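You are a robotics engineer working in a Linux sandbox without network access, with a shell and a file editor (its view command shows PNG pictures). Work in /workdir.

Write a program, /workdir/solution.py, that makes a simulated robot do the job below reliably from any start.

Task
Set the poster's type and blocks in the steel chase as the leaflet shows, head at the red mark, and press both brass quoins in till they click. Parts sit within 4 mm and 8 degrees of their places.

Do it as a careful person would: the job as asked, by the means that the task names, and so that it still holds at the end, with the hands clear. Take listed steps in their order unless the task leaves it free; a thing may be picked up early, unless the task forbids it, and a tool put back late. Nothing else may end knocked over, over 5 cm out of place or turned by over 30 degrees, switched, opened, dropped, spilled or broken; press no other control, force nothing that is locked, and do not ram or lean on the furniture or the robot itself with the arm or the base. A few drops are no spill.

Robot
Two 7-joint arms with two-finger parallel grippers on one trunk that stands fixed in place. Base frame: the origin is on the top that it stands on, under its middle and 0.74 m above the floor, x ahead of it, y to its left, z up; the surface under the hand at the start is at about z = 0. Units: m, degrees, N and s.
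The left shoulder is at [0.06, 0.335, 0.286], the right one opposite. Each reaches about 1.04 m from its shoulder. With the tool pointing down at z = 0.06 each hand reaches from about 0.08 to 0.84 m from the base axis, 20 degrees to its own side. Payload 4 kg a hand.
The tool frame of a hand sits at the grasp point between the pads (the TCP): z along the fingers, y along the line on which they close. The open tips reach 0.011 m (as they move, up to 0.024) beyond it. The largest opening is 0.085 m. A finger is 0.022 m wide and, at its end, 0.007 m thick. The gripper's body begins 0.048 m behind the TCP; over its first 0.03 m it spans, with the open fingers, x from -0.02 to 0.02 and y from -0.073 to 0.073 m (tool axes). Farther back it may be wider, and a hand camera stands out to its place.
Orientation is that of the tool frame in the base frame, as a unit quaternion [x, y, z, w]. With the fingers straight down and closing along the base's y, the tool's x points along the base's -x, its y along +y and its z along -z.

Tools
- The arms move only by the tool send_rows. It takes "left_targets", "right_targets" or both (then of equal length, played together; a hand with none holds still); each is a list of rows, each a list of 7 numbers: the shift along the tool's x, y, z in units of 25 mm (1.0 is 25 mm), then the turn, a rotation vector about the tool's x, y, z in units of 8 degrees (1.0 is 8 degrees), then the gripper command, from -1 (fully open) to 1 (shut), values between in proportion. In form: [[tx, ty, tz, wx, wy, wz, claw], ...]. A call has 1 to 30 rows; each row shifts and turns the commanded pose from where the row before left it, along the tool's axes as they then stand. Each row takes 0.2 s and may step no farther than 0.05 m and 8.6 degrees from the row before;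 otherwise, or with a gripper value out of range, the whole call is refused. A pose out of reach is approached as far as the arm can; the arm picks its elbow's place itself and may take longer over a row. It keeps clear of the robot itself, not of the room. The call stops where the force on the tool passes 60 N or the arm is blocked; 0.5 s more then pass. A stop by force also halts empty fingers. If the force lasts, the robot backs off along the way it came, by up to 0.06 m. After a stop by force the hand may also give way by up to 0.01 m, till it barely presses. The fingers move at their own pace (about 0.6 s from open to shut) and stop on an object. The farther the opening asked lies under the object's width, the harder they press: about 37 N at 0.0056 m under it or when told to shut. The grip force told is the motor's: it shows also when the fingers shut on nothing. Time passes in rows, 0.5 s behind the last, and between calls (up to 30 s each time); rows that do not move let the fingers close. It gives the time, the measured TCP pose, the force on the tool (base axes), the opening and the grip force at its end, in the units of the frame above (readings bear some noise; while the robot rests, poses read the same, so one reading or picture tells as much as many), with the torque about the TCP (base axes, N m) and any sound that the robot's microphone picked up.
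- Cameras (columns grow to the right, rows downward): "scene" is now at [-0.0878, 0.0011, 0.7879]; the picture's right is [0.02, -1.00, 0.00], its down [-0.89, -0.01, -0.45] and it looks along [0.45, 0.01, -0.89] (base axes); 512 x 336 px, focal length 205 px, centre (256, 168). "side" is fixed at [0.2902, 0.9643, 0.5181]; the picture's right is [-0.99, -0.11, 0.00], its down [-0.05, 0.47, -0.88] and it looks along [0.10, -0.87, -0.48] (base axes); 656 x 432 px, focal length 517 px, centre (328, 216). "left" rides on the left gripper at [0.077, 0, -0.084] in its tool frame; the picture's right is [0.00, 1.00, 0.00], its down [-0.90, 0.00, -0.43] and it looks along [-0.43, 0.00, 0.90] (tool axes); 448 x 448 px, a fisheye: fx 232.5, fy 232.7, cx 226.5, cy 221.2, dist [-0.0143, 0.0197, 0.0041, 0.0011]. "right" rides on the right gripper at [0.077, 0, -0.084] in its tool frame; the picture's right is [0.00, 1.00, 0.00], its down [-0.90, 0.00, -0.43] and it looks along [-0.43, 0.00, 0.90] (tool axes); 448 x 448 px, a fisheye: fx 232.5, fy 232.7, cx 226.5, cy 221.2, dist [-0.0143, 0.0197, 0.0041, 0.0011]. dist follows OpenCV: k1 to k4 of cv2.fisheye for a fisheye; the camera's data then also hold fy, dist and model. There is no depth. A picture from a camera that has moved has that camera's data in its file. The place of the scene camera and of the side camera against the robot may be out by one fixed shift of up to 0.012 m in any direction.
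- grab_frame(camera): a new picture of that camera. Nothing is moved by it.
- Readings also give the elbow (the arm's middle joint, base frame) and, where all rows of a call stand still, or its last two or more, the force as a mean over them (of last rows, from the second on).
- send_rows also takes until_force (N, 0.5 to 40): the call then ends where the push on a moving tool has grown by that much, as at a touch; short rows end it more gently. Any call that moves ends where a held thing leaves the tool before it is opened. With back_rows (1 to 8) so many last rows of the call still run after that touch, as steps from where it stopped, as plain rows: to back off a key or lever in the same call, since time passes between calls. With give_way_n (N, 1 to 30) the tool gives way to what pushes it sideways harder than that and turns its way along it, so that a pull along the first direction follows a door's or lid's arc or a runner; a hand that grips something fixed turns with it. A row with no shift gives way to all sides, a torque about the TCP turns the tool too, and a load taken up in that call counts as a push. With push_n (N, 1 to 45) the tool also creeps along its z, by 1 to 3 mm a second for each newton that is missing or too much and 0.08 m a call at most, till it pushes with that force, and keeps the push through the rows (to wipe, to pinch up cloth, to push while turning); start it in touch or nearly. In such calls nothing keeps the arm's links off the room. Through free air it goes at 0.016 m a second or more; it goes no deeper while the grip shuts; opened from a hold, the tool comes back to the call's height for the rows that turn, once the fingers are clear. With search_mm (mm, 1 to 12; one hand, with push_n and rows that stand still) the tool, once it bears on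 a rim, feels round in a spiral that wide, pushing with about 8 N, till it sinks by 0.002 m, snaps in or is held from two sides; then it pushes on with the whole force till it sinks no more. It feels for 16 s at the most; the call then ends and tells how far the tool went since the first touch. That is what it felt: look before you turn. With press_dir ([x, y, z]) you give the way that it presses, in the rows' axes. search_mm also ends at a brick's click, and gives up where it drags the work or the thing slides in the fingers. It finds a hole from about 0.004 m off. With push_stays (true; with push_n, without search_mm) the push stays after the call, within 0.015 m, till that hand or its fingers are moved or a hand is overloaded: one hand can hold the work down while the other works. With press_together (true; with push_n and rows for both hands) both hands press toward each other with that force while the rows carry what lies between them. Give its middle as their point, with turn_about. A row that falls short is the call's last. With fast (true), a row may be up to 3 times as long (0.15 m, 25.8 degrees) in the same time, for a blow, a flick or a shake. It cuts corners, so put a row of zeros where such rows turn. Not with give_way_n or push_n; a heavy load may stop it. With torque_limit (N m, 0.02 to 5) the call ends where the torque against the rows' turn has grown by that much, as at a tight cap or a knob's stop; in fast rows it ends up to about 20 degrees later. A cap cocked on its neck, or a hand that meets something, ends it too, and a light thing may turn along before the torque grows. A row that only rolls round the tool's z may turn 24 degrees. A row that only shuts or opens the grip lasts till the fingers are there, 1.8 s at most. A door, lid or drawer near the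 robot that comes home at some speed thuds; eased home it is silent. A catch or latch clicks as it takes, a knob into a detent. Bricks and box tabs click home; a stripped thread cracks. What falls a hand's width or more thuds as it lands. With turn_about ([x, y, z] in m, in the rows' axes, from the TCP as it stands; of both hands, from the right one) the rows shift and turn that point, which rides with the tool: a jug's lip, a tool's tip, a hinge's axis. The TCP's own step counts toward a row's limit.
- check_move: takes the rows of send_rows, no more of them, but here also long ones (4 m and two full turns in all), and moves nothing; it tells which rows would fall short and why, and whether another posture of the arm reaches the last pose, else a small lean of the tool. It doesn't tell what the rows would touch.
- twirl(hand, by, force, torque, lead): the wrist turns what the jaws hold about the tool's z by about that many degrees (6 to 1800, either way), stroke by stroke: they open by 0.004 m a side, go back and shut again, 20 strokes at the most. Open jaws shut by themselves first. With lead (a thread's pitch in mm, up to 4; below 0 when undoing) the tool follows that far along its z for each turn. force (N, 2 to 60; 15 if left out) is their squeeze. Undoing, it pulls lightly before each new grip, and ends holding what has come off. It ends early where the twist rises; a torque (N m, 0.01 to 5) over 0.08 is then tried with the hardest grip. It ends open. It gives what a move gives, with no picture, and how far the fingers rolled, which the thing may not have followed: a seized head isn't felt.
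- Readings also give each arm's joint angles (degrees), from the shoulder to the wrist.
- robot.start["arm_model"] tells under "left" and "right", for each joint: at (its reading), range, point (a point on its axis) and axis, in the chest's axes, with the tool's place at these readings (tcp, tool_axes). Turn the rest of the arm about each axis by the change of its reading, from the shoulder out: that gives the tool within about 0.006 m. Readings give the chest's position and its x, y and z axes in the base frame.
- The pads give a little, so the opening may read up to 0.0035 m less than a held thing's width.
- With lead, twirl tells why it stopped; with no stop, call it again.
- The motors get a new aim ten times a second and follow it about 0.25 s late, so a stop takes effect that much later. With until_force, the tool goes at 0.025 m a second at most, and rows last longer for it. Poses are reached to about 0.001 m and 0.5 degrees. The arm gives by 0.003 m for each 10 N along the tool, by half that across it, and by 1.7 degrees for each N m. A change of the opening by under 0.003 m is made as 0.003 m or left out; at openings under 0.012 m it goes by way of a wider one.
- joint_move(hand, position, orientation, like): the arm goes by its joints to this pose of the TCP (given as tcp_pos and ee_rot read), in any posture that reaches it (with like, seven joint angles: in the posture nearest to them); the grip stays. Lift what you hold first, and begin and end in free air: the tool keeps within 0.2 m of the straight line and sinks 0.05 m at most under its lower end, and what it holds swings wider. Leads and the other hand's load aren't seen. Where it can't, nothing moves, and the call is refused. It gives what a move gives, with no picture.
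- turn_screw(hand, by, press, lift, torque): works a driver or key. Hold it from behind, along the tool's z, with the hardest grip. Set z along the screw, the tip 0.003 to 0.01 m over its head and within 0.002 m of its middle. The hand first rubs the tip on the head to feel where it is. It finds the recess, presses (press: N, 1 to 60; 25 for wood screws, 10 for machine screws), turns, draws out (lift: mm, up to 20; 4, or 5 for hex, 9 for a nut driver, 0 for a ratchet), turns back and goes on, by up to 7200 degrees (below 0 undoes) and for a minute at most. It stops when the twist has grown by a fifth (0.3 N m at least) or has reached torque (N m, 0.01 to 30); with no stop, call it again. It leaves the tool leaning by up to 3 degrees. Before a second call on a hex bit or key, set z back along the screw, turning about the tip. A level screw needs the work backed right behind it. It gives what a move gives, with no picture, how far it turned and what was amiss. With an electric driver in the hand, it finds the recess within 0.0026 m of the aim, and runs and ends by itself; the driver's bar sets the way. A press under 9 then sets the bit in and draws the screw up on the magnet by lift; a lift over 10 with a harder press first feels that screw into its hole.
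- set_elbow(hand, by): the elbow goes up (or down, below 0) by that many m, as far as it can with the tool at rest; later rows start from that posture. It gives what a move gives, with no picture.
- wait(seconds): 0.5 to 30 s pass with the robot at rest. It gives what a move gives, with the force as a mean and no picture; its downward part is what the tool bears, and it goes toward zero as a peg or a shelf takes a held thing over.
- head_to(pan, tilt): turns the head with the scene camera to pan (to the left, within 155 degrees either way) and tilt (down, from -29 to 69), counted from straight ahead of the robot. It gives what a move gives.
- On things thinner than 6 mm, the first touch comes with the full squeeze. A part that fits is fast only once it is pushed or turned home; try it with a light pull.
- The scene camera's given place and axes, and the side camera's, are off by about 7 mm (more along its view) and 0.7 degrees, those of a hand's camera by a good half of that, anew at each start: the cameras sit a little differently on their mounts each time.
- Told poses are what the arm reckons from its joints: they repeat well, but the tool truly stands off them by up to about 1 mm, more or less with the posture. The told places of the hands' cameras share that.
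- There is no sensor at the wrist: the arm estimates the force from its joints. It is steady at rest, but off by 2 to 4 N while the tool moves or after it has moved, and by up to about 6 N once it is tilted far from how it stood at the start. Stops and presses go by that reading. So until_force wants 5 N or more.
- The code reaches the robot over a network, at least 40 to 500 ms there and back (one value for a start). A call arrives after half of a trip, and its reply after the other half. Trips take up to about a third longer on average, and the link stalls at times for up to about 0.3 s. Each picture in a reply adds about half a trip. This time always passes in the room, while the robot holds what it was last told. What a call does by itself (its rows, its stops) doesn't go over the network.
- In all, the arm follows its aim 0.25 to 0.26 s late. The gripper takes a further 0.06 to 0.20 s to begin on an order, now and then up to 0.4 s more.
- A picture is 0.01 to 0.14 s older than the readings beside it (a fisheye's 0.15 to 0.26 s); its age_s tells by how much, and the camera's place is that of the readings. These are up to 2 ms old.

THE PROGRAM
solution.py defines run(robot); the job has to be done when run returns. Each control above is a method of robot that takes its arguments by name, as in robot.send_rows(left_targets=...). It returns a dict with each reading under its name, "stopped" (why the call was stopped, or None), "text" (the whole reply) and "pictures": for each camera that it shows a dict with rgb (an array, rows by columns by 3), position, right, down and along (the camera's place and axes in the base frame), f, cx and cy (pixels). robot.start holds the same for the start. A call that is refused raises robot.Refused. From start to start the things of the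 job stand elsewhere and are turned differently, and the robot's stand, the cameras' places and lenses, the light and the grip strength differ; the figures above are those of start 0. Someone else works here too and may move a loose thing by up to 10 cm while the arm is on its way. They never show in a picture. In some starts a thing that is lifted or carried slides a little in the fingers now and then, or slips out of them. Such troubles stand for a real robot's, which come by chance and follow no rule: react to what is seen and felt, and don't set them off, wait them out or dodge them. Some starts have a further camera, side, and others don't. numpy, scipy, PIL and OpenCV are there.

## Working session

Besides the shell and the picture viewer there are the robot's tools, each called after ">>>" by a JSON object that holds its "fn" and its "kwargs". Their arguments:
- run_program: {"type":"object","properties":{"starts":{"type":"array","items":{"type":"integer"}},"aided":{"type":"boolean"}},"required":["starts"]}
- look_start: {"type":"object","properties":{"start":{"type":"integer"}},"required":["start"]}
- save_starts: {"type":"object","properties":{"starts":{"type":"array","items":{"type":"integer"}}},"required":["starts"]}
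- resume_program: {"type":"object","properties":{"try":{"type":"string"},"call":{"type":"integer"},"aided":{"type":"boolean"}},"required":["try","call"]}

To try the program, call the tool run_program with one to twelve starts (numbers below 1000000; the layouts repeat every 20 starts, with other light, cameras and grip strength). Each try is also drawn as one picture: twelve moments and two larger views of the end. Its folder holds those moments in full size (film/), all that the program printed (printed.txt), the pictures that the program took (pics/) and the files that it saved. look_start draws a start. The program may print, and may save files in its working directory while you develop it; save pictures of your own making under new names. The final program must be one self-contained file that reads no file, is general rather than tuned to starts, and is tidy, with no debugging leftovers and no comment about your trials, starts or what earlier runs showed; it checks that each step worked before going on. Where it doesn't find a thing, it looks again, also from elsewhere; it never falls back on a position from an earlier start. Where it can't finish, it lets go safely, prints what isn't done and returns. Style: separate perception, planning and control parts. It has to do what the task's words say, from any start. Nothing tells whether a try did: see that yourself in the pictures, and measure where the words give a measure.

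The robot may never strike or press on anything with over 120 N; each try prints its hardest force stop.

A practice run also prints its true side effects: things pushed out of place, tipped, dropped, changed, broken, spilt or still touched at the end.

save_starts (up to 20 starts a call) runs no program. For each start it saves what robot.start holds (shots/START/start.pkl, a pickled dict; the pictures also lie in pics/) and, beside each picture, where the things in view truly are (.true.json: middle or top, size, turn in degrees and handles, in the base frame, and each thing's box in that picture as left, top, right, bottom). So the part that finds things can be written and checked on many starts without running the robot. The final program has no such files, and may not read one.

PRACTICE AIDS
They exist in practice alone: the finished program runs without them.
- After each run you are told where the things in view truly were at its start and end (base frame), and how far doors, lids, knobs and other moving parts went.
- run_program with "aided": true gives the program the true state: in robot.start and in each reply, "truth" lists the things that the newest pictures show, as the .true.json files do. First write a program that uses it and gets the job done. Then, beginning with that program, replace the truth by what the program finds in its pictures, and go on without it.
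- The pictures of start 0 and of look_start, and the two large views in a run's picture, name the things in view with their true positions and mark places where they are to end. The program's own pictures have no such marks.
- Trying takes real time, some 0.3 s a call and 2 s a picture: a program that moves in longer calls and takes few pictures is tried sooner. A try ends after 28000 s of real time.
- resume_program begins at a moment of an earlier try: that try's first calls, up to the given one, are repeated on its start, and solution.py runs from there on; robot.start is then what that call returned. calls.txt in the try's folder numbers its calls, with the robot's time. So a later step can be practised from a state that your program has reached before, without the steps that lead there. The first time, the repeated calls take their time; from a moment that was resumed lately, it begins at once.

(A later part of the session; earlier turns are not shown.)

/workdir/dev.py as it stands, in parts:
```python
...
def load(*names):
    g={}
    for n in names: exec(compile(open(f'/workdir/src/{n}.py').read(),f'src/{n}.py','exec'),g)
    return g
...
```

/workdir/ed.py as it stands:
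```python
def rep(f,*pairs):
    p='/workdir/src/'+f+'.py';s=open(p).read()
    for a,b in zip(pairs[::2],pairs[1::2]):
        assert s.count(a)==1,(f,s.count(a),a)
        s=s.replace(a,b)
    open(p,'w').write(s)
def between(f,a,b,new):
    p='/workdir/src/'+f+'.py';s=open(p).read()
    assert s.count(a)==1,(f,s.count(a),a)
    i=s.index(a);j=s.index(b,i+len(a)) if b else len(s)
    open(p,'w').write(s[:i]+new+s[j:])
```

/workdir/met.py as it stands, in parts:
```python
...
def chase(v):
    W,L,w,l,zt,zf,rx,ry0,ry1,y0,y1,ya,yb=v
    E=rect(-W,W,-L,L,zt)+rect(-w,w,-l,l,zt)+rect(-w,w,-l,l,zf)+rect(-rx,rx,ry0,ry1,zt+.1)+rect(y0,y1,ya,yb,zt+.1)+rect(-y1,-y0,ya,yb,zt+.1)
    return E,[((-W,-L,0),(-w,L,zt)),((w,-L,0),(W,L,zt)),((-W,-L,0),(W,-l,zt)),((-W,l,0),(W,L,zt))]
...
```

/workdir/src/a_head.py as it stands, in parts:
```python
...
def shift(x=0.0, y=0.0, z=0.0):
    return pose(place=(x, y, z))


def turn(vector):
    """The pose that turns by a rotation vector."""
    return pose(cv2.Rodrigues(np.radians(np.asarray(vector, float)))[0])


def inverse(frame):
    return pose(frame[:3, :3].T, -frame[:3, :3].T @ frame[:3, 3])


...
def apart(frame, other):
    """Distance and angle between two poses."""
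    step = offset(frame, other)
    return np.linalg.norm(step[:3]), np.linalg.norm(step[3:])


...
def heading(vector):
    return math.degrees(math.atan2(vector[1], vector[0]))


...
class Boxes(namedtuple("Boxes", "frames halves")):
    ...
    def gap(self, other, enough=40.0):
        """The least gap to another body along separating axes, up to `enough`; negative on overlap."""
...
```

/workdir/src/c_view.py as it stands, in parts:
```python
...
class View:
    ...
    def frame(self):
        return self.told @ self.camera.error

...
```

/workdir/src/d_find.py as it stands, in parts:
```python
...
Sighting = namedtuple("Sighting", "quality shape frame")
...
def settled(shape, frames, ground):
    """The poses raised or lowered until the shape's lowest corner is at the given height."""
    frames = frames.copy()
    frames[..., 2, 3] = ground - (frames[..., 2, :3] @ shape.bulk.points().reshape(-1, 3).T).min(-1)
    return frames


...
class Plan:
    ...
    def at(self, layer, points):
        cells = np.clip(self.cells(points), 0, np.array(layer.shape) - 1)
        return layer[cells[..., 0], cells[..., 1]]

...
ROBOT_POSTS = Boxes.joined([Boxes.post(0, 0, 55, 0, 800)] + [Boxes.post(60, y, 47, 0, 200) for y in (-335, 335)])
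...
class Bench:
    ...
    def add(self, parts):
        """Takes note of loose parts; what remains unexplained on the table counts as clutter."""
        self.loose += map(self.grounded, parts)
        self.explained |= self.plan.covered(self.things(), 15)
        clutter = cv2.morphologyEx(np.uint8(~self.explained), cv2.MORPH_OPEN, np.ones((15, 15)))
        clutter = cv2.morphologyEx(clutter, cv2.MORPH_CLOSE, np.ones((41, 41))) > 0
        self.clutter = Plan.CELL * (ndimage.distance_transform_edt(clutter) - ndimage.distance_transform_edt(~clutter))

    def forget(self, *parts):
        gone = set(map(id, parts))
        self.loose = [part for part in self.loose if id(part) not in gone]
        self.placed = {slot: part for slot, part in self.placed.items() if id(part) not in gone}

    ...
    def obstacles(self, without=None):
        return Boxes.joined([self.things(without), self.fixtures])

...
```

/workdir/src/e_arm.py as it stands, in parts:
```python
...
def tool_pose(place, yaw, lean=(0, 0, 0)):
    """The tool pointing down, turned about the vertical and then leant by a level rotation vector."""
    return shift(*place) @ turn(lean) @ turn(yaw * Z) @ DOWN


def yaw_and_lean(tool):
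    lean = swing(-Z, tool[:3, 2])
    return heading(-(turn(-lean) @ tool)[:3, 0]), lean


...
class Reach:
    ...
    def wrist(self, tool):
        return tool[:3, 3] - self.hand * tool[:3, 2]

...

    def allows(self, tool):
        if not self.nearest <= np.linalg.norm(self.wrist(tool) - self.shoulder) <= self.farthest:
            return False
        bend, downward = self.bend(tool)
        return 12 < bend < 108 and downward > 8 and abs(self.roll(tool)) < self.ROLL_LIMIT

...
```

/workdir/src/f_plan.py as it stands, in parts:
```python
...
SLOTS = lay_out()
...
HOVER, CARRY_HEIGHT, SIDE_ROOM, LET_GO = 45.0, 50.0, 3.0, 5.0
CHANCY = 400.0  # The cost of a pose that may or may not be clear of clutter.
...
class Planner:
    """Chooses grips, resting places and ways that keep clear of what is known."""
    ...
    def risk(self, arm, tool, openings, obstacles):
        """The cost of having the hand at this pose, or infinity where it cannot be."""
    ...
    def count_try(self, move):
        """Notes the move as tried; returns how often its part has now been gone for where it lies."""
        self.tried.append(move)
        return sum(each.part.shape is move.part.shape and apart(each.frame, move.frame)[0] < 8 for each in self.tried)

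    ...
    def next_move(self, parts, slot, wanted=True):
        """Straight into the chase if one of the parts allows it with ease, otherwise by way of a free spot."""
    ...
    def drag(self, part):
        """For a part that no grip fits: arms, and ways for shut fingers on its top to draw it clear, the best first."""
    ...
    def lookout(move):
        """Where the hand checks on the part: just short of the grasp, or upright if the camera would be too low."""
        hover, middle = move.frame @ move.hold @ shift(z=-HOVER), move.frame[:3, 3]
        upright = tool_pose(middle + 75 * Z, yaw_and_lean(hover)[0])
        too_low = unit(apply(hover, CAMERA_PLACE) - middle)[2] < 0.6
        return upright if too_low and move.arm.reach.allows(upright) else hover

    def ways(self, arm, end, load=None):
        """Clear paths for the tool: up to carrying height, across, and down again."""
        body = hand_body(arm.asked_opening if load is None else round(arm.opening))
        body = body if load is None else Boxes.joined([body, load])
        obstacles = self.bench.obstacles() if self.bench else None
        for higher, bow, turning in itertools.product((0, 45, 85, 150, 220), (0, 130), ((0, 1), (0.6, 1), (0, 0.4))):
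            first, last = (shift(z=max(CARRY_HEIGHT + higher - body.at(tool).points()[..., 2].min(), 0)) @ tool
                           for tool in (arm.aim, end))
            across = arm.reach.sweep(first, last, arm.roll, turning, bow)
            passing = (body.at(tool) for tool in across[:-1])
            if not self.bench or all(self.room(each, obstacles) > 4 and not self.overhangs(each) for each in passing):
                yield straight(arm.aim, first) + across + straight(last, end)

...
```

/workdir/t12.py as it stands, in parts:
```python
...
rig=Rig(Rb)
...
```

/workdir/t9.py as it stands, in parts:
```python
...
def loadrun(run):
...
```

```bash
cd /workdir && sed -n '/^class Bench/,$p' src/d_find.py; ls *.py | tr '\n' ' '; sed -n '/^def hand_body/,/^$/p;/^def tip_reach/,/^$/p' src/*.py; cat src/z_dev.py | head -80
```

```text
class Bench:
    """The chase, the parts and whatever else is in the way, as last seen."""

    def __init__(self, chase, views):
        self.chase, self.loose, self.placed, self.doubted = chase, [], {}, []
        self.plan = Plan(views, BOARD_TOP)
        self.board, self.board_half = find_board(self.plan, chase)
        x, y = self.board_half
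        far_edge = self.board @ shift(0, y)
        standing = Boxes.joined([ROBOT_POSTS, find_leaflet(self.plan, far_edge),
                                 Boxes.spanning(((-x, x), (-y, y), (-50, BOARD_TOP))).at(self.board)])
        self.fixtures = Boxes.joined([TABLE_TOP, ROBOT_SHOULDERS, standing, find_wall(self.plan, far_edge)])
        self.explained = ((self.plan.materials[..., TABLE] > 0.55) | self.plan.covered(standing, 15)
                          | (self.plan.grid[..., 0] < 100))
        self.clutter = None

    def add(self, parts):
        """Takes note of loose parts; what remains unexplained on the table counts as clutter."""
        self.loose += map(self.grounded, parts)
        self.explained |= self.plan.covered(self.things(), 15)
        clutter = cv2.morphologyEx(np.uint8(~self.explained), cv2.MORPH_OPEN, np.ones((15, 15)))
        clutter = cv2.morphologyEx(clutter, cv2.MORPH_CLOSE, np.ones((41, 41))) > 0
        self.clutter = Plan.CELL * (ndimage.distance_transform_edt(clutter) - ndimage.distance_transform_edt(~clutter))

    def forget(self, *parts):
        gone = set(map(id, parts))
        self.loose = [part for part in self.loose if id(part) not in gone]
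        self.placed = {slot: part for slot, part in self.placed.items() if id(part) not in gone}

    def place(self, part, slot):
        self.forget(part)
        self.placed[slot] = part

    def unplace(self, slot):
        self.loose.append(self.placed.pop(slot))
        return self.loose[-1]

    def doubt_last_line(self):
        """Marks the parts of the latest line as unseen, so that they are looked at again."""
        last = max((slot.line for slot in self.placed), default=None)
        self.placed.update({slot: part._replace(quality=0) for slot, part in self.placed.items() if slot.line == last})

    def missing(self):
        """The shapes of the forme that are not known to lie anywhere."""
        shapes = sum(LEAFLET, [])
        for part in [*self.loose, *self.placed.values()]:
            shapes.remove(part.shape)
        return shapes

    def ground_under(self, part, margin):
        """The heights of table, board or chase floor under the part and that far round it."""
        body = part.shape.solid.at(part.frame)
        points = Boxes(body.frames, body.halves + margin).points(5)
        on_board, in_chase = ((np.abs(apply(inverse(frame), points))[..., :2] < half).all(-1)
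                              for frame, half in ((self.board, self.board_half), (self.chase, CHASE.outer)))
        return np.where(in_chase, self.chase[2, 3], BOARD_TOP * on_board)

    def over_chase(self, part):
        return self.ground_under(part, -3).max() > BOARD_TOP

    def grounded(self, part):
        """The part laid flat on even ground, if it is seen to lie nearly so or even lower."""
        ground, up, body = self.ground_under(part, 3), part.frame[2, :3], part.shape.solid
        flat = settled(part.shape, part.frame @ turn(swing(unit(up.round()), up)), ground.max())
        change = np.abs(body.at(flat).points() - body.at(part.frame).points()).max()
        likely = np.ptp(ground) == 0 and np.abs(up).max() > 0.9 and (change < 5 or part.frame[2, 3] < flat[2, 3] + 2)
        return part._replace(frame=flat) if likely else part

    def follow_chase(self, views, held=None, guess=None):
        """Fits the chase afresh and moves what is placed in it along; returns whether it was found."""
        others = [body for body in (self.things() if guess is None else None, held) if body is not None]
        others, best = Boxes.joined(others) if others else None, (0.5, None)
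        for x, y in itertools.product((0, -2.5, 2.5), repeat=2):
            start = (self.chase if guess is None else guess) @ shift(x, y)
            frame = fit_edges(CHASE, start, views, (2, 2, 0.02, 0.002, 0.002, 1), others, (3, 2, 1.5))
            support = edge_support(CHASE, frame, views, others)[0] - 0.04 * bool(x or y)
            best = (support, frame) if support > best[0] else best
            if support > 0.9:
                break
        if best[1] is not None:
            moved, self.chase = best[1] @ inverse(self.chase), best[1]
            self.placed = {slot: part._replace(frame=moved @ part.frame) for slot, part in self.placed.items()}
        return best[1] is not None

    def recheck(self, part, views):
        """Fits the part afresh and returns it as a loose one, or forgets it if it is not about where it was.

        Less is asked of a part that was given up at this place before and has been found there again."""
        self.forget(part)
        upward = np.abs(part.frame[2, :3]) > 0.7
        slack = np.concatenate([np.where(upward, 0.3, 3), np.where(upward, 6, 0.5)])
        again = find_again(part, views, self.things(), slack)
        if len(views) > 1:
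            again = self.grounded(examine(part.shape, again.frame, views, self.things()))
            again = examine(part.shape, again.frame, views, self.things(), slack)
        if again.quality < CREDIBLE - 0.12 * sum(apart(frame, part.frame)[0] < 4 for frame in self.doubted[-3:]):
            self.doubted.append(part.frame)
            return None
        self.loose.append(again)
        return again

    def find_afresh(self, views, near=None):
        """Looks for the loose parts again, round a point if one is given; what the pictures miss is kept."""
        earlier = [part for part in self.loose if near is None or level_distance(part.frame[:3, 3], near) < 125]
        self.forget(*earlier)
        self.add(find_parts(self.missing(), views, self.things(), near))
        for part in earlier:
            if part.shape in self.missing() and part.shape.solid.at(part.frame).gap(self.things()) > -3:
                self.loose.append(part)
                if best_views(views, part.frame[:3, 3]):
                    self.recheck(part, best_views(views, part.frame[:3, 3]))
        for ground in (16, 28):
            if self.missing():
                self.add(find_parts(self.missing(), views, self.things(), near, ground))

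    def things(self, without=None):
        """The chase and the parts as boxes."""
        parts = [part for part in [*self.loose, *self.placed.values()] if part is not without]
        return Boxes.joined([CHASE.bulk.at(self.chase)] + [part.shape.bulk.at(part.frame) for part in parts])

    def obstacles(self, without=None):
        return Boxes.joined([self.things(without), self.fixtures])

    def depth_in_clutter(self, points):
        """How far each point lies within the ground plan of things of unknown height."""
        return self.plan.at(self.clutter, points)


base.py col.py col2.py dev.py dump_truth.py e1.py e2.py ed.py endsheet.py m1.py m2.py m3.py m4.py m5.py m6.py m7.py met.py prep.py show.py solution.py t1.py t10.py t11.py t12.py t13.py t14.py t15.py t16.py t17.py t18.py t19.py t2.py t20.py t21.py t22.py t23.py t24.py t25.py t26.py t27.py t28.py t29.py t3.py t30.py t31.py t4.py t5.py t6.py t7.py t8.py t9.py def tip_reach(opening):
    """How far the finger tips stand beyond the tool's origin."""
    return math.sqrt(57.5 ** 2 - (opening / 2 - 5.7) ** 2) - 33.0

def hand_body(opening):
    """The hand in the tool's frame: five boxes for each finger, the palm, then what lies behind it."""
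    tip, inside = tip_reach(opening), opening / 2
    knuckle = max((58 - inside) / math.sin(math.radians(27)), 40)
    finger = Boxes.joined([
        Boxes.spanning(((-PAD_HALF_WIDTH, PAD_HALF_WIDTH), (inside, inside + PAD_THICKNESS), (tip - 38, tip)),
                       ((-8, 8), (inside + 1, inside + 14), (tip - 40, tip - 6)),
                       ((-19.5, 19.5), (inside, inside + 29), (-90, tip - 38))),
        Boxes.spanning(((-10, 10), (-8, 0), (-34, 0)), ((-19.5, 19.5), (-25, 0), (-knuckle, -34))).at(
            shift(0, inside + 14, tip - 9.5) @ turn(27 * X))])
    return Boxes.joined([finger, finger.at(turn(180 * Z)), Boxes.spanning(
        ((-20, 20), (-60, 60), (-106, -55)), ((-38, 38), (-38, 38), (-265, -104)),
        ((-56, -30), (-18, 18), (-124, -85)), ((36, 101), (-15, 15), (-132, -83)),
        ((30, 82), (-48, 48), (-174, -140)), ((-48, 48), (-48, 48), (-360, -265)))])



# DEV
import resource, sys, time, pickle, traceback
_LOG = open('log.txt', 'w', buffering=1); _VIEWS = []; _C = []
def _p(*a): print(f"{_C[0].rig.reading['clock']:.0f}" if _C else '', *a, file=_LOG)
def _r(a, n=1): return np.round(np.asarray(a, float), n).tolist()
def _wrap(owner, name, show):
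    f = owner[name] if isinstance(owner, dict) else getattr(owner, name)
    def g(*a, **k):
        r = f(*a, **k); show(r, *a, **k); return r
    owner.__setitem__(name, g) if isinstance(owner, dict) else setattr(owner, name, g)
def _pre(owner, name, show):
    f = getattr(owner, name)
    def g(*a, **k):
        show(*a, **k); return f(*a, **k)
    setattr(owner, name, g)
_N = [0]
def _call(r, rig, control, **k):
    _N[0] += 1
    if r.get('stopped') or r.get('heard'): _p('  #', _N[0], control, (r.get('stopped') or '')[:120], 'HEARD '+str(r['heard']) if r.get('heard') else '')
    if control == 'set_elbow': _p('  elbow', round(k['by'], 3))
    if control == 'check_move' and 'fall short' in r['text']: _p('  check', r['text'][:130].replace('\n', ' '))
_wrap(Rig, 'call', _call)
def _state():
    b = _C[0].bench if _C else None
    return b and dict(chase=b.chase, loose=[(x.quality, x.shape.name, x.frame) for x in b.loose], placed=[(SLOTS.index(s), x.quality, x.shape.name, x.frame) for s, x in b.placed.items()],
                      arm=_C[0].arm.side, pushed={SLOTS.index(s): n for s, n in _C[0].pushed.items()})
def _view(r, v, picture, camera, limbs, tool=None, opening=85):
    _VIEWS.append(dict(picture=dict(picture), limbs=limbs, tool=tool, opening=opening, camera=camera.__dict__, call=_N[0], state=_state(), truth=_C[0].rig.reading.get('truth')))
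_wrap(View, '__init__', _view)
_wrap(Compositor, '__init__', lambda r, c, robot: _C.append(c))
_wrap(globals(), 'find_parts', lambda r, w, *a: _p('find v', len(_VIEWS) - 1, len(r), 'of', len(w), [(x.shape.name, round(float(x.quality), 2), _r(x.frame[:3, 3], 0), _r(x.frame[2, 2])) for x in sorted(r, key=lambda x: x.quality)[:3]]))
_Q = [0]
_wrap(globals(), 'examine', lambda r, *a: _Q.append(round(float(r.quality), 2)))
_wrap(globals(), 'find_in_hand', lambda r, s, h, v: _p('  inhand v', len(_VIEWS) - 1, 'LOST' if r is None else (_r(edge_support(s, v.tool @ inverse(r), [v])[0], 2), _r(offset(inverse(h), inverse(r))))))
_wrap(Bench, 'recheck', lambda r, b, p, v: _p('  recheck' if len(v) == 1 else '  inspect', 'v', len(_VIEWS) - 1, p.shape.name, (round(float(r.quality), 2), _r(offset(p.frame, r.frame))) if r else ('LOST', _Q[-2:])))
_wrap(Bench, 'follow_chase', lambda r, b, v, *a, **k: _p('  chase', _r(b.chase[:3, 3]), _r(heading(b.chase[:3, 0]), 2), _r(edge_support(CHASE, b.chase, v, b.things())[0], 2), '' if r else 'LOST'))
_wrap(Compositor, 'learn_camera', lambda r, c, ch: _p('cal', _r(r[0][:3, 3]), _r(offset(np.eye(4), c.arm.camera.error)), [_r(edge_support(CHASE, r[0], [v])[0], 2) for v in r[1]]))
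_pre(Compositor, 'pick', lambda c, m: _p('PICK #', _N[0], m.part.shape.name, m.arm.side, 'cost', _r(m.cost), 'at', _r(m.frame[:3, 3], 0), 'lean', _r(np.linalg.norm(yaw_and_lean(m.frame @ m.hold)[1]), 0), 'roll', _r(m.arm.roll, 0), 'goal', m.goal is not None and _r(m.goal[:3, 3], 0)))
_wrap(Compositor, 'pick', lambda r, c, m: _p('  width', _r(c.arm.opening - m.width), 'err', _r(offset(m.frame @ m.hold, c.arm.tool))))
_wrap(Arm, 'creep', lambda r, a, cs, *x, **k: _p('  creep', _r(offset(cs[-1], a.tool)[:3]), 'F', _r(a.read('force'), 0)))
_wrap(Arm, 'press', lambda r, a, f, *x: _p('  press', f, _r(a.tool[:3, 3]), 'F', _r(a.read('force'), 0), a.rig.clicked))
_wrap(Compositor, 'enter', lambda r, c, m, s, rel, t: r or _p('CAUGHT #', _N[0], s.shape.name, _r(rel)))
_wrap(Planner, 'release_point', lambda r, p, s, *a: r or _p('NOROOM', s.shape.name))
_wrap(Planner, 'pushes', lambda r, p, x, s: r or _p('NOPUSH', s.shape.name))
_wrap(Arm, 'untwist', lambda r, a: _p('UNTWIST #', _N[0], _r(a.read('joint angles'), 0), _r(a.reach.posture(a.rest), 0)))
_pre(Compositor, 'drag_clear', lambda c, p: _p('DRAG #', _N[0], p.shape.name))
_pre(Compositor, 'search_everywhere', lambda c: _p('EVERYWHERE #', _N[0], [s.name for s in c.bench.missing()]))
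Setback.__init__ = lambda s, reason: _p('SETBACK #', _N[0], reason[:90])
_pre(Compositor, 'push_home', lambda c, s: _p('  push', c.pushed[s], 'from', _r(misfit(c.bench.placed[s], s, c.bench.chase))))
_wrap(Compositor, 'advance', lambda r, c, s: c.is_done(s) and _p('SEATED #', _N[0], s.shape.name, _r(misfit(c.bench.placed[s], s, c.bench.chase)), 'steps', c.efforts[s], 'cpu', round(time.process_time()), 'MB', resource.getrusage(0).ru_maxrss // 1024))
def _proof(c, f=Compositor.proofread):
    global examine
    e, L = examine, []
    def ex(*a):
        r = e(*a); L.append(r); return r
    examine = ex
    r = f(c); examine = e
    _p('PROOF', len(r), [(x.shape.name[-6:], round(float(x.quality), 2), _r(misfit(x, s, c.bench.chase))) for x, s in zip(L, c.bench.placed)])
    return r
Compositor.proofread = _proof
_wrap(Planner, 'rerouted', lambda r, p, m, h, s: _p('REROUTED #', _N[0], _r(r.cost), _r(r.goal[:3, 3], 0)))
_run = run
def run(robot):
    try: _run(robot)
    except Exception: traceback.print_exc(file=_LOG); traceback.print_exc()
    finally:
        pickle.dump(_VIEWS, open('views.pkl', 'wb'))
        c = _C[0]
        if c.bench:
            b = c.bench
            pickle.dump(dict(cams={a.side: a.camera.__dict__ for a in c.rig.arms}, board=b.board, board_half=b.board_half, fixtures=tuple(b.fixtures), explained=np.packbits(b.explained)), open('bench.pkl', 'wb'))
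```

```bash
cd /workdir && cat dev.py; grep -l "Planner" t*.py | tail -4; cat $(grep -l "Planner" t*.py | sort -V | tail -1); grep -n -B1 -A4 "^ROBOT_POSTS\|^ROBOT_SHOULDERS\|^TABLE_TOP" src/*.py; sed -n '/^class Boxes/,/^def /p' src/a_head.py; python3 -c "
import pickle;s=pickle.load(open('shots/0/start.pkl','rb'));m=s['arm_model']['left'];print(m['range']);print(m['point'],m['tcp'])"
```

```text
import pickle,glob,time,sys
def load(*names):
    g={}
    for n in names: exec(compile(open(f'/workdir/src/{n}.py').read(),f'src/{n}.py','exec'),g)
    return g
def scene(g,s):
    c=pickle.load(open('/workdir/cal.pkl','rb'))[s]
    d=pickle.load(open('/workdir/'+c['file'],'rb'))
    cams={n:g['Camera']() for n in c['cams']}
    for n,(e,w) in c['cams'].items(): cams[n].error,cams[n].wood=e,w
    return [g['View'](p,cams[n],l,t,o) for p,n,l,t,o,_ in d],c['chase'],c['truth']
STARTS=[20,21,23,24,25,26,27,30,35,36,38,39]
def truth_parts(g,truth):
    import numpy as np
    out=[]
    for t in truth:
        n=t['name']
        sh=g[n[-1].upper()] if 'letter' in n else {'long':g['LONG_STICK'],'short':g['SHORT_STICK'],'fern':g['FERN'],'fish':g['FISH'],'star':g['STAR'],'brass':g['QUOIN']}.get(n.split()[0])
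        if sh is None: continue
        out.append((sh,g['shift'](*1000*np.array(t['centre']))@g['turn'](t['yaw']*g['Z'])@g['shift'](0,0,-sh.relief/2),t['tilt']))
    return out
t12.py
t13.py
t14.py
t5.py
from t12 import *
rng=np.random.default_rng(int(sys.argv[1]));t0=time.time();res=Counter();odd=len(sys.argv)>3
def solve(b,slot,parts):
    PL=Planner(rig.arms);PL.bench=b
    for n in range(6):
        m=PL.next_move(parts,slot)
        if not m: return ('drag' if PL.drag(parts[0]) else 'NONE')+str(n)
        if m.cost>CHANCY: return ('chancy' if PL.drag(parts[0]) else 'CHANCYNODRAG')+str(n)
        b.forget(m.part)
        if m.goal is None: return n
        b.add([Sighting(1,slot.shape,shift(z=-.6)@m.goal)]);parts=b.loose[-1:]
    return 'LOOP'
for d in sorted(glob.glob('runs/02[02]_*/bench.pkl')):
    run=d.split('/')[1];D,get,bench=loadrun(run);i=next(i for i,x in enumerate(D) if x['state']);b0=bench(i);b=Bench(b0.chase,[get(k) for k in range(1,i)]);b.add(b0.loose if len(b0.loose)==19 else find_parts(b.missing(),[get(k) for k in range(1,i)],b.things()));all_=list(b.loose);ex=b.explained.copy()
    if not odd:
      for slot in SLOTS:
        ps=[x for x in b.loose if x.shape is slot.shape];r=solve(b,slot,ps);res['full',r]+=1
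        if isinstance(r,str) or r>2: print(run,'FULL',r,slot.shape.name,ps[0].frame[:3,3],ps[0].frame[2,:3]);b.forget(ps[0])
        b.placed[slot]=Sighting(1,slot.shape,b.chase@shift(*slot.place))
    for k in range(int(sys.argv[2])):
        si=rng.integers(19);slot=SLOTS[si];b.loose=list(all_);b.placed={};b.explained=ex.copy();b.add([])
        for s in SLOTS[:si]:
            b.forget(next(x for x in b.loose if x.shape is s.shape));b.placed[s]=Sighting(1,s.shape,b.chase@shift(*s.place))
        p=next(x for x in b.loose if x.shape is slot.shape);b.forget(p)
        for _ in range(100):
            a=rng.uniform(0,6.28);r=rng.uniform(40,100);c=p.frame[:3,3]+r*np.array([np.cos(a),np.sin(a),0])
            f=shift(*c)@turn(rng.uniform(-30,30)*Z)@pose(p.frame[:3,:3]);up=f[2,:3];f=f@turn(swing(unit(up.round()),up))
            if odd:
                ps=sum(p.shape.postures,[]);c=p.frame[:3,3]+rng.uniform(0,1)*(apply(b.chase,slot.place)-p.frame[:3,3])+rng.normal(size=3)*20
                f=shift(*c)@turn(rng.uniform(0,360)*Z)@ps[rng.integers(len(ps)) if rng.random()<.6 else 0]
            q=p._replace(frame=f);q=q._replace(frame=settled(p.shape,f,b.ground_under(q,0).max()));body=q.shape.solid.at(q.frame)
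            if odd:
                while body.at(shift(z=.5)).gap(b.things())<0: q=q._replace(frame=shift(z=.5)@q.frame);body=q.shape.solid.at(q.frame)
            if body.at(shift(z=1)).gap(b.obstacles())>0.4 and (odd or not b.over_chase(q)) and b.depth_in_clutter(body.points()).max()<0 and c[0]>0: break
        b.add([q]);gap=body.gap(b.things(b.loose[-1]));r=solve(b,slot,b.loose[-1:]);res[r]+=1
        if isinstance(r,str): print(run[4:],r,q.shape.name,q.frame[:3,3],q.frame[2,:3],'gap',round(gap),b.over_chase(q),flush=True)
print(res,time.time()-t0)
src/d_find.py-304-
src/d_find.py:305:ROBOT_POSTS = Boxes.joined([Boxes.post(0, 0, 55, 0, 800)] + [Boxes.post(60, y, 47, 0, 200) for y in (-335, 335)])
src/d_find.py:306:ROBOT_SHOULDERS = Boxes.joined([Boxes.post(60, y, 80, 200, 600) for y in (-335, 335)])
src/d_find.py:307:TABLE_TOP = Boxes.spanning(((-500, 1500), (-1500, 1500), (-100, 0)))
src/d_find.py-308-
src/d_find.py-309-
src/d_find.py-310-def find_board(plan, chase):
src/d_find.py-311-    """The pose and half size of the board that the chase lies on."""
class Boxes(namedtuple("Boxes", "frames halves")):
    """A body made of boxes: the pose of each one's middle and its half sizes."""

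    @staticmethod
    def spanning(*spans):
        spans = np.array(spans, float)
        return Boxes(np.array([shift(*middle) for middle in spans.mean(2)]), np.ptp(spans, axis=2) / 2)

    @staticmethod
    def post(x, y, radius, foot, top):
        """An eight-sided column."""
        frames = [shift(x, y, (foot + top) / 2) @ turn(yaw * Z) for yaw in (0, 45, 90, 135)]
        return Boxes(np.array(frames), np.tile([radius, 0.42 * radius, (top - foot) / 2], (4, 1)))

    @staticmethod
    def joined(bodies):
        return Boxes(*(np.concatenate(arrays) for arrays in zip(*bodies)))

    def at(self, frame):
        return Boxes(frame @ self.frames, self.halves)

    def only(self, chosen):
        return Boxes(self.frames[chosen], self.halves[chosen])

    def points(self, count=2):
        """A lattice of points in each box; two a side gives the corners."""
        lattice = np.array(list(itertools.product(np.linspace(-1, 1, count), repeat=3)))
        turned = (lattice * self.halves[:, None]) @ self.frames[:, :3, :3].transpose(0, 2, 1)
        return turned + self.frames[:, None, :3, 3]

    def hide(self, points, eye, grown=-0.2):
        """For each point, whether a box lies between it and the eye."""
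        start = (points - self.frames[:, None, :3, 3]) @ self.frames[:, :3, :3]
        way = (eye - points) @ self.frames[:, :3, :3] + 1e-9
        half = self.halves[:, None] + grown
        near, far = (-half - start) / way, (half - start) / way
        enter, leave = np.minimum(near, far).max(2), np.maximum(near, far).min(2)
        return (np.maximum(enter, 0) < np.minimum(leave, 1)).any(0)

    def gap(self, other, enough=40.0):
        """The least gap to another body along separating axes, up to `enough`; negative on overlap."""
        between = other.frames[None, :, :3, 3] - self.frames[:, None, :3, 3]
        extents = [np.einsum("nij,nj->ni", np.abs(body.frames[:, :3, :3]), body.halves) for body in (self, other)]
        i, j = np.nonzero((np.abs(between) - extents[0][:, None] - extents[1]).max(2) < enough)
        mine, theirs = self.frames[i, :3, :3].transpose(0, 2, 1), other.frames[j, :3, :3].transpose(0, 2, 1)
        crossed = np.cross(mine[:, :, None], theirs[:, None]).reshape(-1, 9, 3)
        axes = np.concatenate([mine, theirs, unit(crossed + 1e-6)], axis=1).transpose(0, 2, 1)
        reach = self.halves[i, None] @ np.abs(mine @ axes) + other.halves[j, None] @ np.abs(theirs @ axes)
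        return (np.abs(between[i, j, None] @ axes) - reach).max(axis=(1, 2)).min(initial=enough)


[[-175.0, 175.0], [-126.0, 126.0], [-175.0, 175.0], [2.0, 145.0], [-175.0, 175.0], [-117.0, 117.0], [-175.0, 175.0]]
[[0.06, 0.33, -0.1283], [0.0599, 0.3354, 0.0], [0.157, 0.3428, 0.1867], [0.2575, 0.3387, 0.3715], [0.4219, 0.4582, 0.3246], [0.5037, 0.5214, 0.3017], [0.5039, 0.5213, 0.1342]] [0.5039, 0.5213, -0.0078]
```

```bash
cd /workdir && cat t12.py; cat t11.py | head -40; ls runs/024_start99 runs/025_start97; sed -n '/^def pose/,/^class Boxes/p' src/a_head.py
```

```text
from t9 import *
exec(open('src/g_ctl.py').read(),g);Rig=g['Rig']
np.set_printoptions(precision=1,suppress=True,linewidth=150)
class Rb: start=pickle.load(open('shots/0/start.pkl','rb'))
rig=Rig(Rb)
if __name__=='__main__':
  D,get,bench=loadrun('017_start50')
  for ids,near in (((50,51,52),(160,-396,0)),((56,57,58),(105,-379,0)),(range(63,77),None),(range(85,99),None)):
    b=bench(ids[0]);b.doubted=[];b.find_afresh([get(i) for i in ids],None if near is None else np.array(near,float))
    print([(x.quality,x.frame[:3,3]) for x in b.loose if x.shape is SHORT_STICK],[s.name for s in b.missing()])
  b=bench(56);PL=Planner(rig.arms);PL.bench=b;p=[x for x in b.loose if x.shape is SHORT_STICK]
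  m=PL.next_move(p,SLOTS[7]);print(m and (m.cost,m.arm.side,yaw_and_lean(m.frame@m.hold),m.goal),len(PL.drag(p[0])))
from t9 import *
np.set_printoptions(precision=2,suppress=True,linewidth=150)
for run,i in (('017_start44',53),):
    D,get,bench=loadrun(run);b=bench(i+1);p=b.placed[SLOTS[7]];b.forget(p);vs=[get(i-1),get(i)]
    P_,N_,M_,A_=p.shape.surface()
    for v in vs:
        t=unit(apply(inverse(p.frame),v.eye));ok=(N_@t>.15)&~b.things().hide(apply(p.frame,P_+N_),v.eye)
        px=np.round(v.project(apply(p.frame,P_[ok]))).astype(int)
        print(t,P_[ok][::4].T,materials(v)[px[:,1],px[:,0]][::4])
runs/024_start99:
bench.pkl
calls.txt
film
film.png
log.txt
pics
printed.txt
solution.py
views.pkl

runs/025_start97:
bench.pkl
calls.txt
film
film.png
log.txt
pics
printed.txt
solution.py
views.pkl
def pose(rotation=np.eye(3), place=(0, 0, 0)):
    result = np.eye(4)
    result[:3, :3], result[:3, 3] = rotation, place
    return result


def shift(x=0.0, y=0.0, z=0.0):
    return pose(place=(x, y, z))


def turn(vector):
    """The pose that turns by a rotation vector."""
    return pose(cv2.Rodrigues(np.radians(np.asarray(vector, float)))[0])


def inverse(frame):
    return pose(frame[:3, :3].T, -frame[:3, :3].T @ frame[:3, 3])


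def apply(frame, points):
    return np.asarray(points) @ frame[:3, :3].T + frame[:3, 3]


def rotation_vector(frame):
    return Rotation.from_matrix(frame[:3, :3]).as_rotvec(degrees=True)


def nudged(frame, step):
    """The pose shifted along and turned about its own axes by a vector of six."""
    return frame @ shift(*step[:3]) @ turn(step[3:])


def offset(frame, other):
    """The vector of six that nudges one pose onto the other."""
    between = inverse(frame) @ other
    return np.concatenate([between[:3, 3], rotation_vector(between)])


def apart(frame, other):
    """Distance and angle between two poses."""
    step = offset(frame, other)
    return np.linalg.norm(step[:3]), np.linalg.norm(step[3:])


def level_distance(point, other):
    return np.linalg.norm((point - other)[..., :2], axis=-1)


def unit(vectors):
    return vectors / (np.linalg.norm(vectors, axis=-1, keepdims=True) + 1e-12)


def heading(vector):
    return math.degrees(math.atan2(vector[1], vector[0]))


def wrapped(angle):
    return (angle + 180) % 360 - 180


def swing(start, end):
    """The rotation vector of the shortest turn from one direction to another."""
    normal = np.cross(start, end)
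    return unit(normal) * math.degrees(math.atan2(np.linalg.norm(normal), start @ end))


class Boxes(namedtuple("Boxes", "frames halves")):
```

```bash
cd /workdir && cat t9.py | head -30; cat > t32.py <<'E'
from t12 import *
D,get,bench=loadrun('024_start99');i=next(i for i,x in enumerate(D) if x['state']);b=bench(i)
PL=Planner(rig.arms);PL.bench=b
p=next(x for x in b.loose if x.shape is I);b.forget(p)
b.add([p._replace(frame=settled(I,shift(2,242)@turn((153+90)*Z),0))]);p=b.loose[-1]
class FA(type(rig.arms[0])):
    roll=property(lambda s:s.reach.roll(s.aim))
for a in rig.arms: a.__class__=FA;a.aim=a.rest
for k in range(6):
    m=PL.next_move([p],SLOTS[2]);
    if not m: print(None);break
    PL.count_try(m);t=m.frame@m.hold;lo=PL.lookout(m);m.arm.asked_opening=m.opening
    print(m.cost,m.arm.side,yaw_and_lean(t),m.arm.reach.wrist(t),m.goal is not None,'lookout',lo[:3,3],yaw_and_lean(lo),len(list(PL.ways(m.arm,lo))))
print([(a.side,a.reach.wrist(s)) for a,s,w in PL.drag(p)[:8]])
print(rig.arms[0].reach.nearest,rig.arms[0].reach.farthest,rig.arms[0].reach.hand)
E
python3 t32.py
```

```text
from dev import *
g=load('a_head','b_things','c_view','d_find','e_arm','f_plan');globals().update(g)
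NAMES={x.name:x for x in sum(LEAFLET,[])}
def loadrun(run):
    d=glob.glob(f'/workdir/runs/{run}*')[0]
    D=pickle.load(open(d+'/views.pkl','rb'));B=pickle.load(open(d+'/bench.pkl','rb'))
    def get(i):
        d=D[i];c=Camera();c.__dict__.update(d['camera']);return View(d['picture'],c,d['limbs'],d['tool'],d['opening'])
    def bench(i):
        s=D[i]['state'];b=Bench.__new__(Bench)
        b.chase=s['chase'];b.loose=[Sighting(q,NAMES[n],f) for q,n,f in s['loose']];b.placed={SLOTS[k]:Sighting(q,NAMES[n],f) for k,q,n,f in s['placed']}
        b.plan=Plan.__new__(Plan);b.plan.grid=table_grid(2,BOARD_TOP);b.plan.weight=np.zeros(b.plan.grid.shape[:2])
        b.board,b.board_half,b.fixtures=B['board'],B['board_half'],Boxes(*B['fixtures'])
        b.doubted=[]
        if len(b.fixtures.frames)==6: b.fixtures=Boxes.joined([b.fixtures.only([0,4,5]),ROBOT_POSTS])
        b.explained=np.unpackbits(B['explained'])[:b.plan.weight.size].reshape(b.plan.weight.shape)>0;b.add([])
        return b
    return D,get,bench
if __name__=='__main__':
    np.set_printoptions(precision=2,suppress=True,linewidth=150)
    for run,i in (('013_start41',54),('013_start42',68),('013_start48',54),('013_start48',59)):
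        D,get,bench=loadrun(run);b=bench(i);p=b.placed[SLOTS[7]]
        r=b.recheck(p,[get(i-1),get(i)]);print(run,i,r and (r.quality,misfit(r,SLOTS[7],b.chase)))
    D,get,bench=loadrun('013_start42')
    for i in (103,111,117,121,125):
        b=bench(i);p=[x for x in b.loose if x.shape is L][0];v=get(i)
        r=b.recheck(p,[v]);print(i,r and r.quality,p.frame[:3,3],p.frame[2,:3],edge_support(L,p.frame,[v],b.things()),likeness(L,p.frame[None],[v]).T)
33.19117574763035 right (63.0, array([13.4, -6.8,  0. ])) [-37.  165.4 329.9] True lookout [ -6.  226.4  74.4] (63.0, array([13.4, -6.8,  0. ])) 0
33.55938031311316 right (-27.000000000000004, array([-13.6, -26.7,   0. ])) [-146.7  317.8  298.1] True lookout [  2. 242.  85.] (-27.0, array([-0., -0.,  0.])) 0
41.805322616980945 right (153.0, array([19.1, 37.4, -0. ])) [201.1 140.6 257.7] True lookout [  2. 242.  85.] (153.0, array([ 0.,  0., -0.])) 0
52.484923375624454 right (-27.00000000000001, array([12.5, -6.4,  0. ])) [-34.6 170.2 333. ] True lookout [ -5.5 227.3  76.3] (-27.00000000000001, array([12.5, -6.4,  0. ])) 0
53.55938031311316 right (-27.000000000000004, array([-13.6, -26.7,   0. ])) [-146.7  317.8  298.1] True lookout [  2. 242.  85.] (-27.0, array([-0., -0.,  0.])) 0
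61.80532261698095 right (153.0, array([19.1, 37.4, -0. ])) [201.1 140.6 257.7] True lookout [  2. 242.  85.] (153.0, array([ 0.,  0., -0.])) 0
[('right', array([-105.3,  203. ,  339.9])), ('right', array([-112.1,  242. ,  339.9])), ('right', array([-85.4, 168.6, 339.9])), ('left', array([-177.9,  176.5,  302.2])), ('left', array([-144.6,  119. ,  302.2])), ('left', array([ 97.7,  76.2, 302.2])), ('right', array([-177.9,  176.5,  302.2])), ('right', array([-189.4,  242. ,  302.2]))]
259.63545415699065 719.4983815572275 309.5000807754467
```

```bash
cd /workdir && cat > t33.py <<'E'
# parts near the robot's columns: does the planner find grips AND ways?
from t12 import *
D,get,bench=loadrun('024_start99');i0=next(i for i,x in enumerate(D) if x['state'])
class FA(type(rig.arms[0])):
    roll=property(lambda s:s.reach.roll(s.aim));opening=30
for a in rig.arms: a.__class__=FA
def go(PL,arm,end,load=None):
    for w in itertools.islice(PL.ways(arm,end,load),12):
        if all(linkok(arm,t) for t in w): arm.aim=end;return True
    return False
def linkok(arm,t):
    s=arm.reach.shoulder[:2];w=arm.reach.wrist(t);d=w[:2]-s
    if np.linalg.norm(w-arm.reach.shoulder)<arm.reach.nearest-18 or abs(arm.reach.roll(t))>175: return False
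    return all(np.linalg.norm(s+np.clip((c-s)@d/(d@d),0,1)*d-c)>r for c,r in ((np.zeros(2),80),(s*(1,-1),110)))
def solve(b,slot,first):
    PL=Planner(rig.arms);PL.bench=b;log=''
    for a in rig.arms: a.aim,a.parked=a.rest,True
    first.parked=False;first.aim=tool_pose((400,60,60),0)
    def use(arm):
        for a in rig.arms:
            a.parked=a is not arm
            if a.parked: a.aim=a.rest
    for step in range(14):
        p=b.loose[-1];m=PL.next_move([p],slot);tries=PL.count_try(m) if m else 0
        if tries%4==0 or (tries==1 and m.cost>CHANCY):
            o=PL.drag(p)[:5]
            if not o:
                log+='-'
                if not m: return False,log
                continue
            arm,start,way=o[step%len(o)];use(arm);arm.asked_opening=0
            if not go(PL,arm,start@shift(z=-15)): log+='d';continue
            arm.aim=shift(*way)@start@shift(z=-25);arm.asked_opening=85
            if not go(PL,arm,arm.rest): log+='(stuck)';arm.aim=arm.rest
            log+='D';b.forget(p);b.add([p._replace(frame=shift(*way)@p.frame)]);continue
        arm=m.arm;use(arm);arm.asked_opening=m.opening;t=m.frame@m.hold
        if not go(PL,arm,PL.lookout(m)): log+='l';continue
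        if apart(arm.aim,t)[1]>15 and not go(PL,arm,t@shift(z=-HOVER)): log+='h';continue
        arm.aim=t;arm.opening=m.width
        goal=m.goal if m.goal is not None else b.chase@shift(*slot.place)
        if not go(PL,arm,settled(p.shape,goal,CARRY_HEIGHT)@m.hold,p.shape.bulk.at(inverse(m.hold))): log+='c';arm.aim=arm.rest;continue
        return True,log+arm.side[0].upper()
    return False,log
if __name__=='__main__':
  rng=np.random.default_rng(int(sys.argv[1]));res=Counter();t0=time.time()
  seeds=[(3,132,257),(2,120,118),(14,117,205),(14,138,88),(7,160,-396),(14,93,80),(14,73,182),(3,93,182),(3,122,21),(2,67,212),(2,183,353),(6,199,-428),(8,180,-222),(7,211,-340)]
  b=bench(i0);all_=list(b.loose);b.explained[:]=True
  for k in range(int(sys.argv[2])):
    si,x,y=seeds[k%len(seeds)];slot=SLOTS[si];b.loose=list(all_);b.forget(next(p for p in b.loose if p.shape is slot.shape))
    while True:
        a=rng.uniform(1.2,5.1);r=rng.uniform(40,100);f=settled(slot.shape,shift(x+r*np.cos(a),y+r*np.sin(a))@turn(rng.uniform(0,360)*Z),0)
        if slot.shape.solid.at(shift(z=1)@f).gap(b.obstacles())>0.4: break
    b.add([Sighting(1,slot.shape,f)]);b.clutter[:]=-300;b.add=lambda ps,b=b:b.loose.extend(ps)
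    ok,log=solve(b,slot,rig.arms[k%2]);res[ok,len(log)>1]+=1
    if len(log)>1 or not ok: print(ok,log,slot.shape.name,f[:2,3],round(heading(f[:3,0])),'gap',round(slot.shape.solid.at(f).gap(ROBOT_POSTS,200)),flush=True)
  print(res,time.time()-t0)
E
(timeout 550 python3 t33.py 1 70 > /tmp/a1.txt 2>&1 &) ; timeout 550 python3 t33.py 2 70; sleep 5; cat /tmp/a1.txt
```

```text
True lL letter S [ 57.1 162. ] 54 gap 79
True lL letter S [ 60.4 108.2] 152 gap 44
True lR letter S [ 46.1 100.6] 125 gap 25
False llldllldllldll letter S [-20.3 177.2] -81 gap 94
False llldllldllldll letter R [ 20.  243.6] 170 gap 27
True lllDR letter R [ 88.5 -11.1] 38 gap 7
True llldR letter I [ 51.3 134.9] 146 gap 62
True lL fern block [  87.4 -206.9] -59 gap 29
True llL short stick [ 121.9 -298.1] -147 gap 15
True DlllDlllDllL letter S [-4.8 76.7] 82 gap 5
True llR letter S [ 19.1 132.3] 15 gap 54
False llldllldllldll letter R [ 25.5 249.7] -78 gap 16
True llR letter I [ 53.9 167.3] 21 gap 85
False cllDlcldllldll letter S [ 12.5 210.3] -70 gap 51
True llR letter R [ 71.6 112.4] -75 gap 42
True llldllldllL letter I [-13.4 192.3] 69 gap 99
True llR letter S [ 76.2 120.6] -61 gap 58
True llR letter S [ 82.8 142.4] -76 gap 69
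True lllDR letter R [ 86.  -19.6] 27 gap 6
True lR letter I [ 42.8 177. ] -108 gap 95
True llldlL letter S [ 50.9 143.2] 157 gap 72
True DL letter S [ 88.1 257.9] 177 gap 9
False llcdllldllcdll letter R [ 15.4 125.5] 127 gap 43
True lllDR letter R [77.8 -1.3] 93 gap 2
Counter({(True, False): 46, (True, True): 19, (False, True): 5}) 195.46962785720825
True llR letter S [ 70.1 130.8] -90 gap 62
False lllDllldllldll letter S [ 27.3 233.8] -7 gap 35
True lcldlllDL letter I [ 20.2 208.7] -136 gap 61
True llR letter S [ 58.6 136.3] 101 gap 58
True DL letter S [ 94.9 259.4] -29 gap 12
True lR letter I [ 55.3 169.8] -63 gap 82
True lR letter I [ 60.4 159.5] 71 gap 102
True DDL letter S [ 16.7 103.6] 164 gap 25
True llldllldllL letter S [-12.  151.4] -98 gap 76
False llldllldllldll letter I [ 15.7 164.4] 28 gap 80
False cllDllldllldll letter R [ 33.7 258.6] 103 gap 8
True lR letter S [ 19.  123.1] 10 gap 46
True llR letter S [ 11.9 194.3] 172 gap 77
False lllDllldllldll letter R [ 13.4 218.4] -142 gap 46
False llldllldllldll letter I [  7.7 275.6] 90 gap 11
True lllDllR letter I [ 53.7 107.8] -15 gap 39
True llR letter S [ 61.6 113.4] -93 gap 46
True llR letter S [  9.8 139.1] 12 gap 60
True llldllL letter R [ 14.8 203.4] 56 gap 67
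True llR letter I [ 63.3 153.1] 8 gap 77
Counter({(True, False): 50, (True, True): 15, (False, True): 5}) 174.1942024230957
```

```bash
cd /workdir && python3 - <<'E'
from ed import *
rep('e_arm', '''    def allows(self, tool):
        if not self.nearest <= np.linalg.norm(self.wrist(tool) - self.shoulder) <= self.farthest:
            return False
''', '''    def passes_trunk(self, tool):
        """Whether the arm, seen from above, keeps off the head's mast and the other shoulder."""
        way = (self.wrist(tool) - self.shoulder)[:2]
        columns = self.shoulder[:2] * [(-1, -1), (0, -2)]
        closest = np.outer(np.clip(columns @ way / (way @ way), 0, 1), way)
        return (np.linalg.norm(columns - closest, axis=1) > (95, 130)).all()

    def allows(self, tool):
        span = np.linalg.norm(self.wrist(tool) - self.shoulder)
        if not (self.nearest <= span <= self.farthest and self.passes_trunk(tool)):
            return False
''')
rep('f_plan', '''    @staticmethod
    def lookout(move):''', '''    def lookout(self, move):''',
'''        return upright if too_low and move.arm.reach.allows(upright) else hover''',
'''        return upright if too_low and self.risk(move.arm, upright, (move.opening,), self.bench.fixtures) < CHANCY else hover''',
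'''            passing = (body.at(tool) for tool in across[:-1])
''', '''            if not all(map(arm.reach.passes_trunk, across)):
                continue
            passing = (body.at(tool) for tool in across[:-1])
''')
E
(timeout 550 python3 t33.py 1 70 > /tmp/a1.txt 2>&1 &) ; timeout 550 python3 t33.py 2 70; sleep 5; cat /tmp/a1.txt; python3 -c "
from PIL import Image
Image.open('start0/pics/000_side.png').resize((1312,864),Image.LANCZOS).save('/tmp/side.png')"
```

```text
True llldlllDR letter R [ 20.  243.6] 170 gap 27
True DDL letter S [-4.8 76.7] 82 gap 5
False llldlllDllldll letter R [ 25.5 249.7] -78 gap 16
False clldclcdllc(stuck)Dcl letter S [ 12.5 210.3] -70 gap 51
True DL letter S [ 88.1 257.9] 177 gap 9
Counter({(True, False): 65, (True, True): 3, (False, True): 2}) 102.96278786659241
True lllDlR letter S [ 27.3 233.8] -7 gap 35
True lL letter I [ 20.2 208.7] -136 gap 61
True DL letter S [ 94.9 259.4] -29 gap 12
True DDL letter S [ 16.7 103.6] 164 gap 25
False cllDlllDllldll letter R [ 33.7 258.6] 103 gap 8
True lR letter S [ 11.9 194.3] 172 gap 77
True llL letter R [ 13.4 218.4] -142 gap 46
False llldllldllldll letter I [  7.7 275.6] 90 gap 11
True llR letter S [  9.8 139.1] 12 gap 60
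Counter({(True, False): 61, (True, True): 7, (False, True): 2}) 94.3977723121643
```

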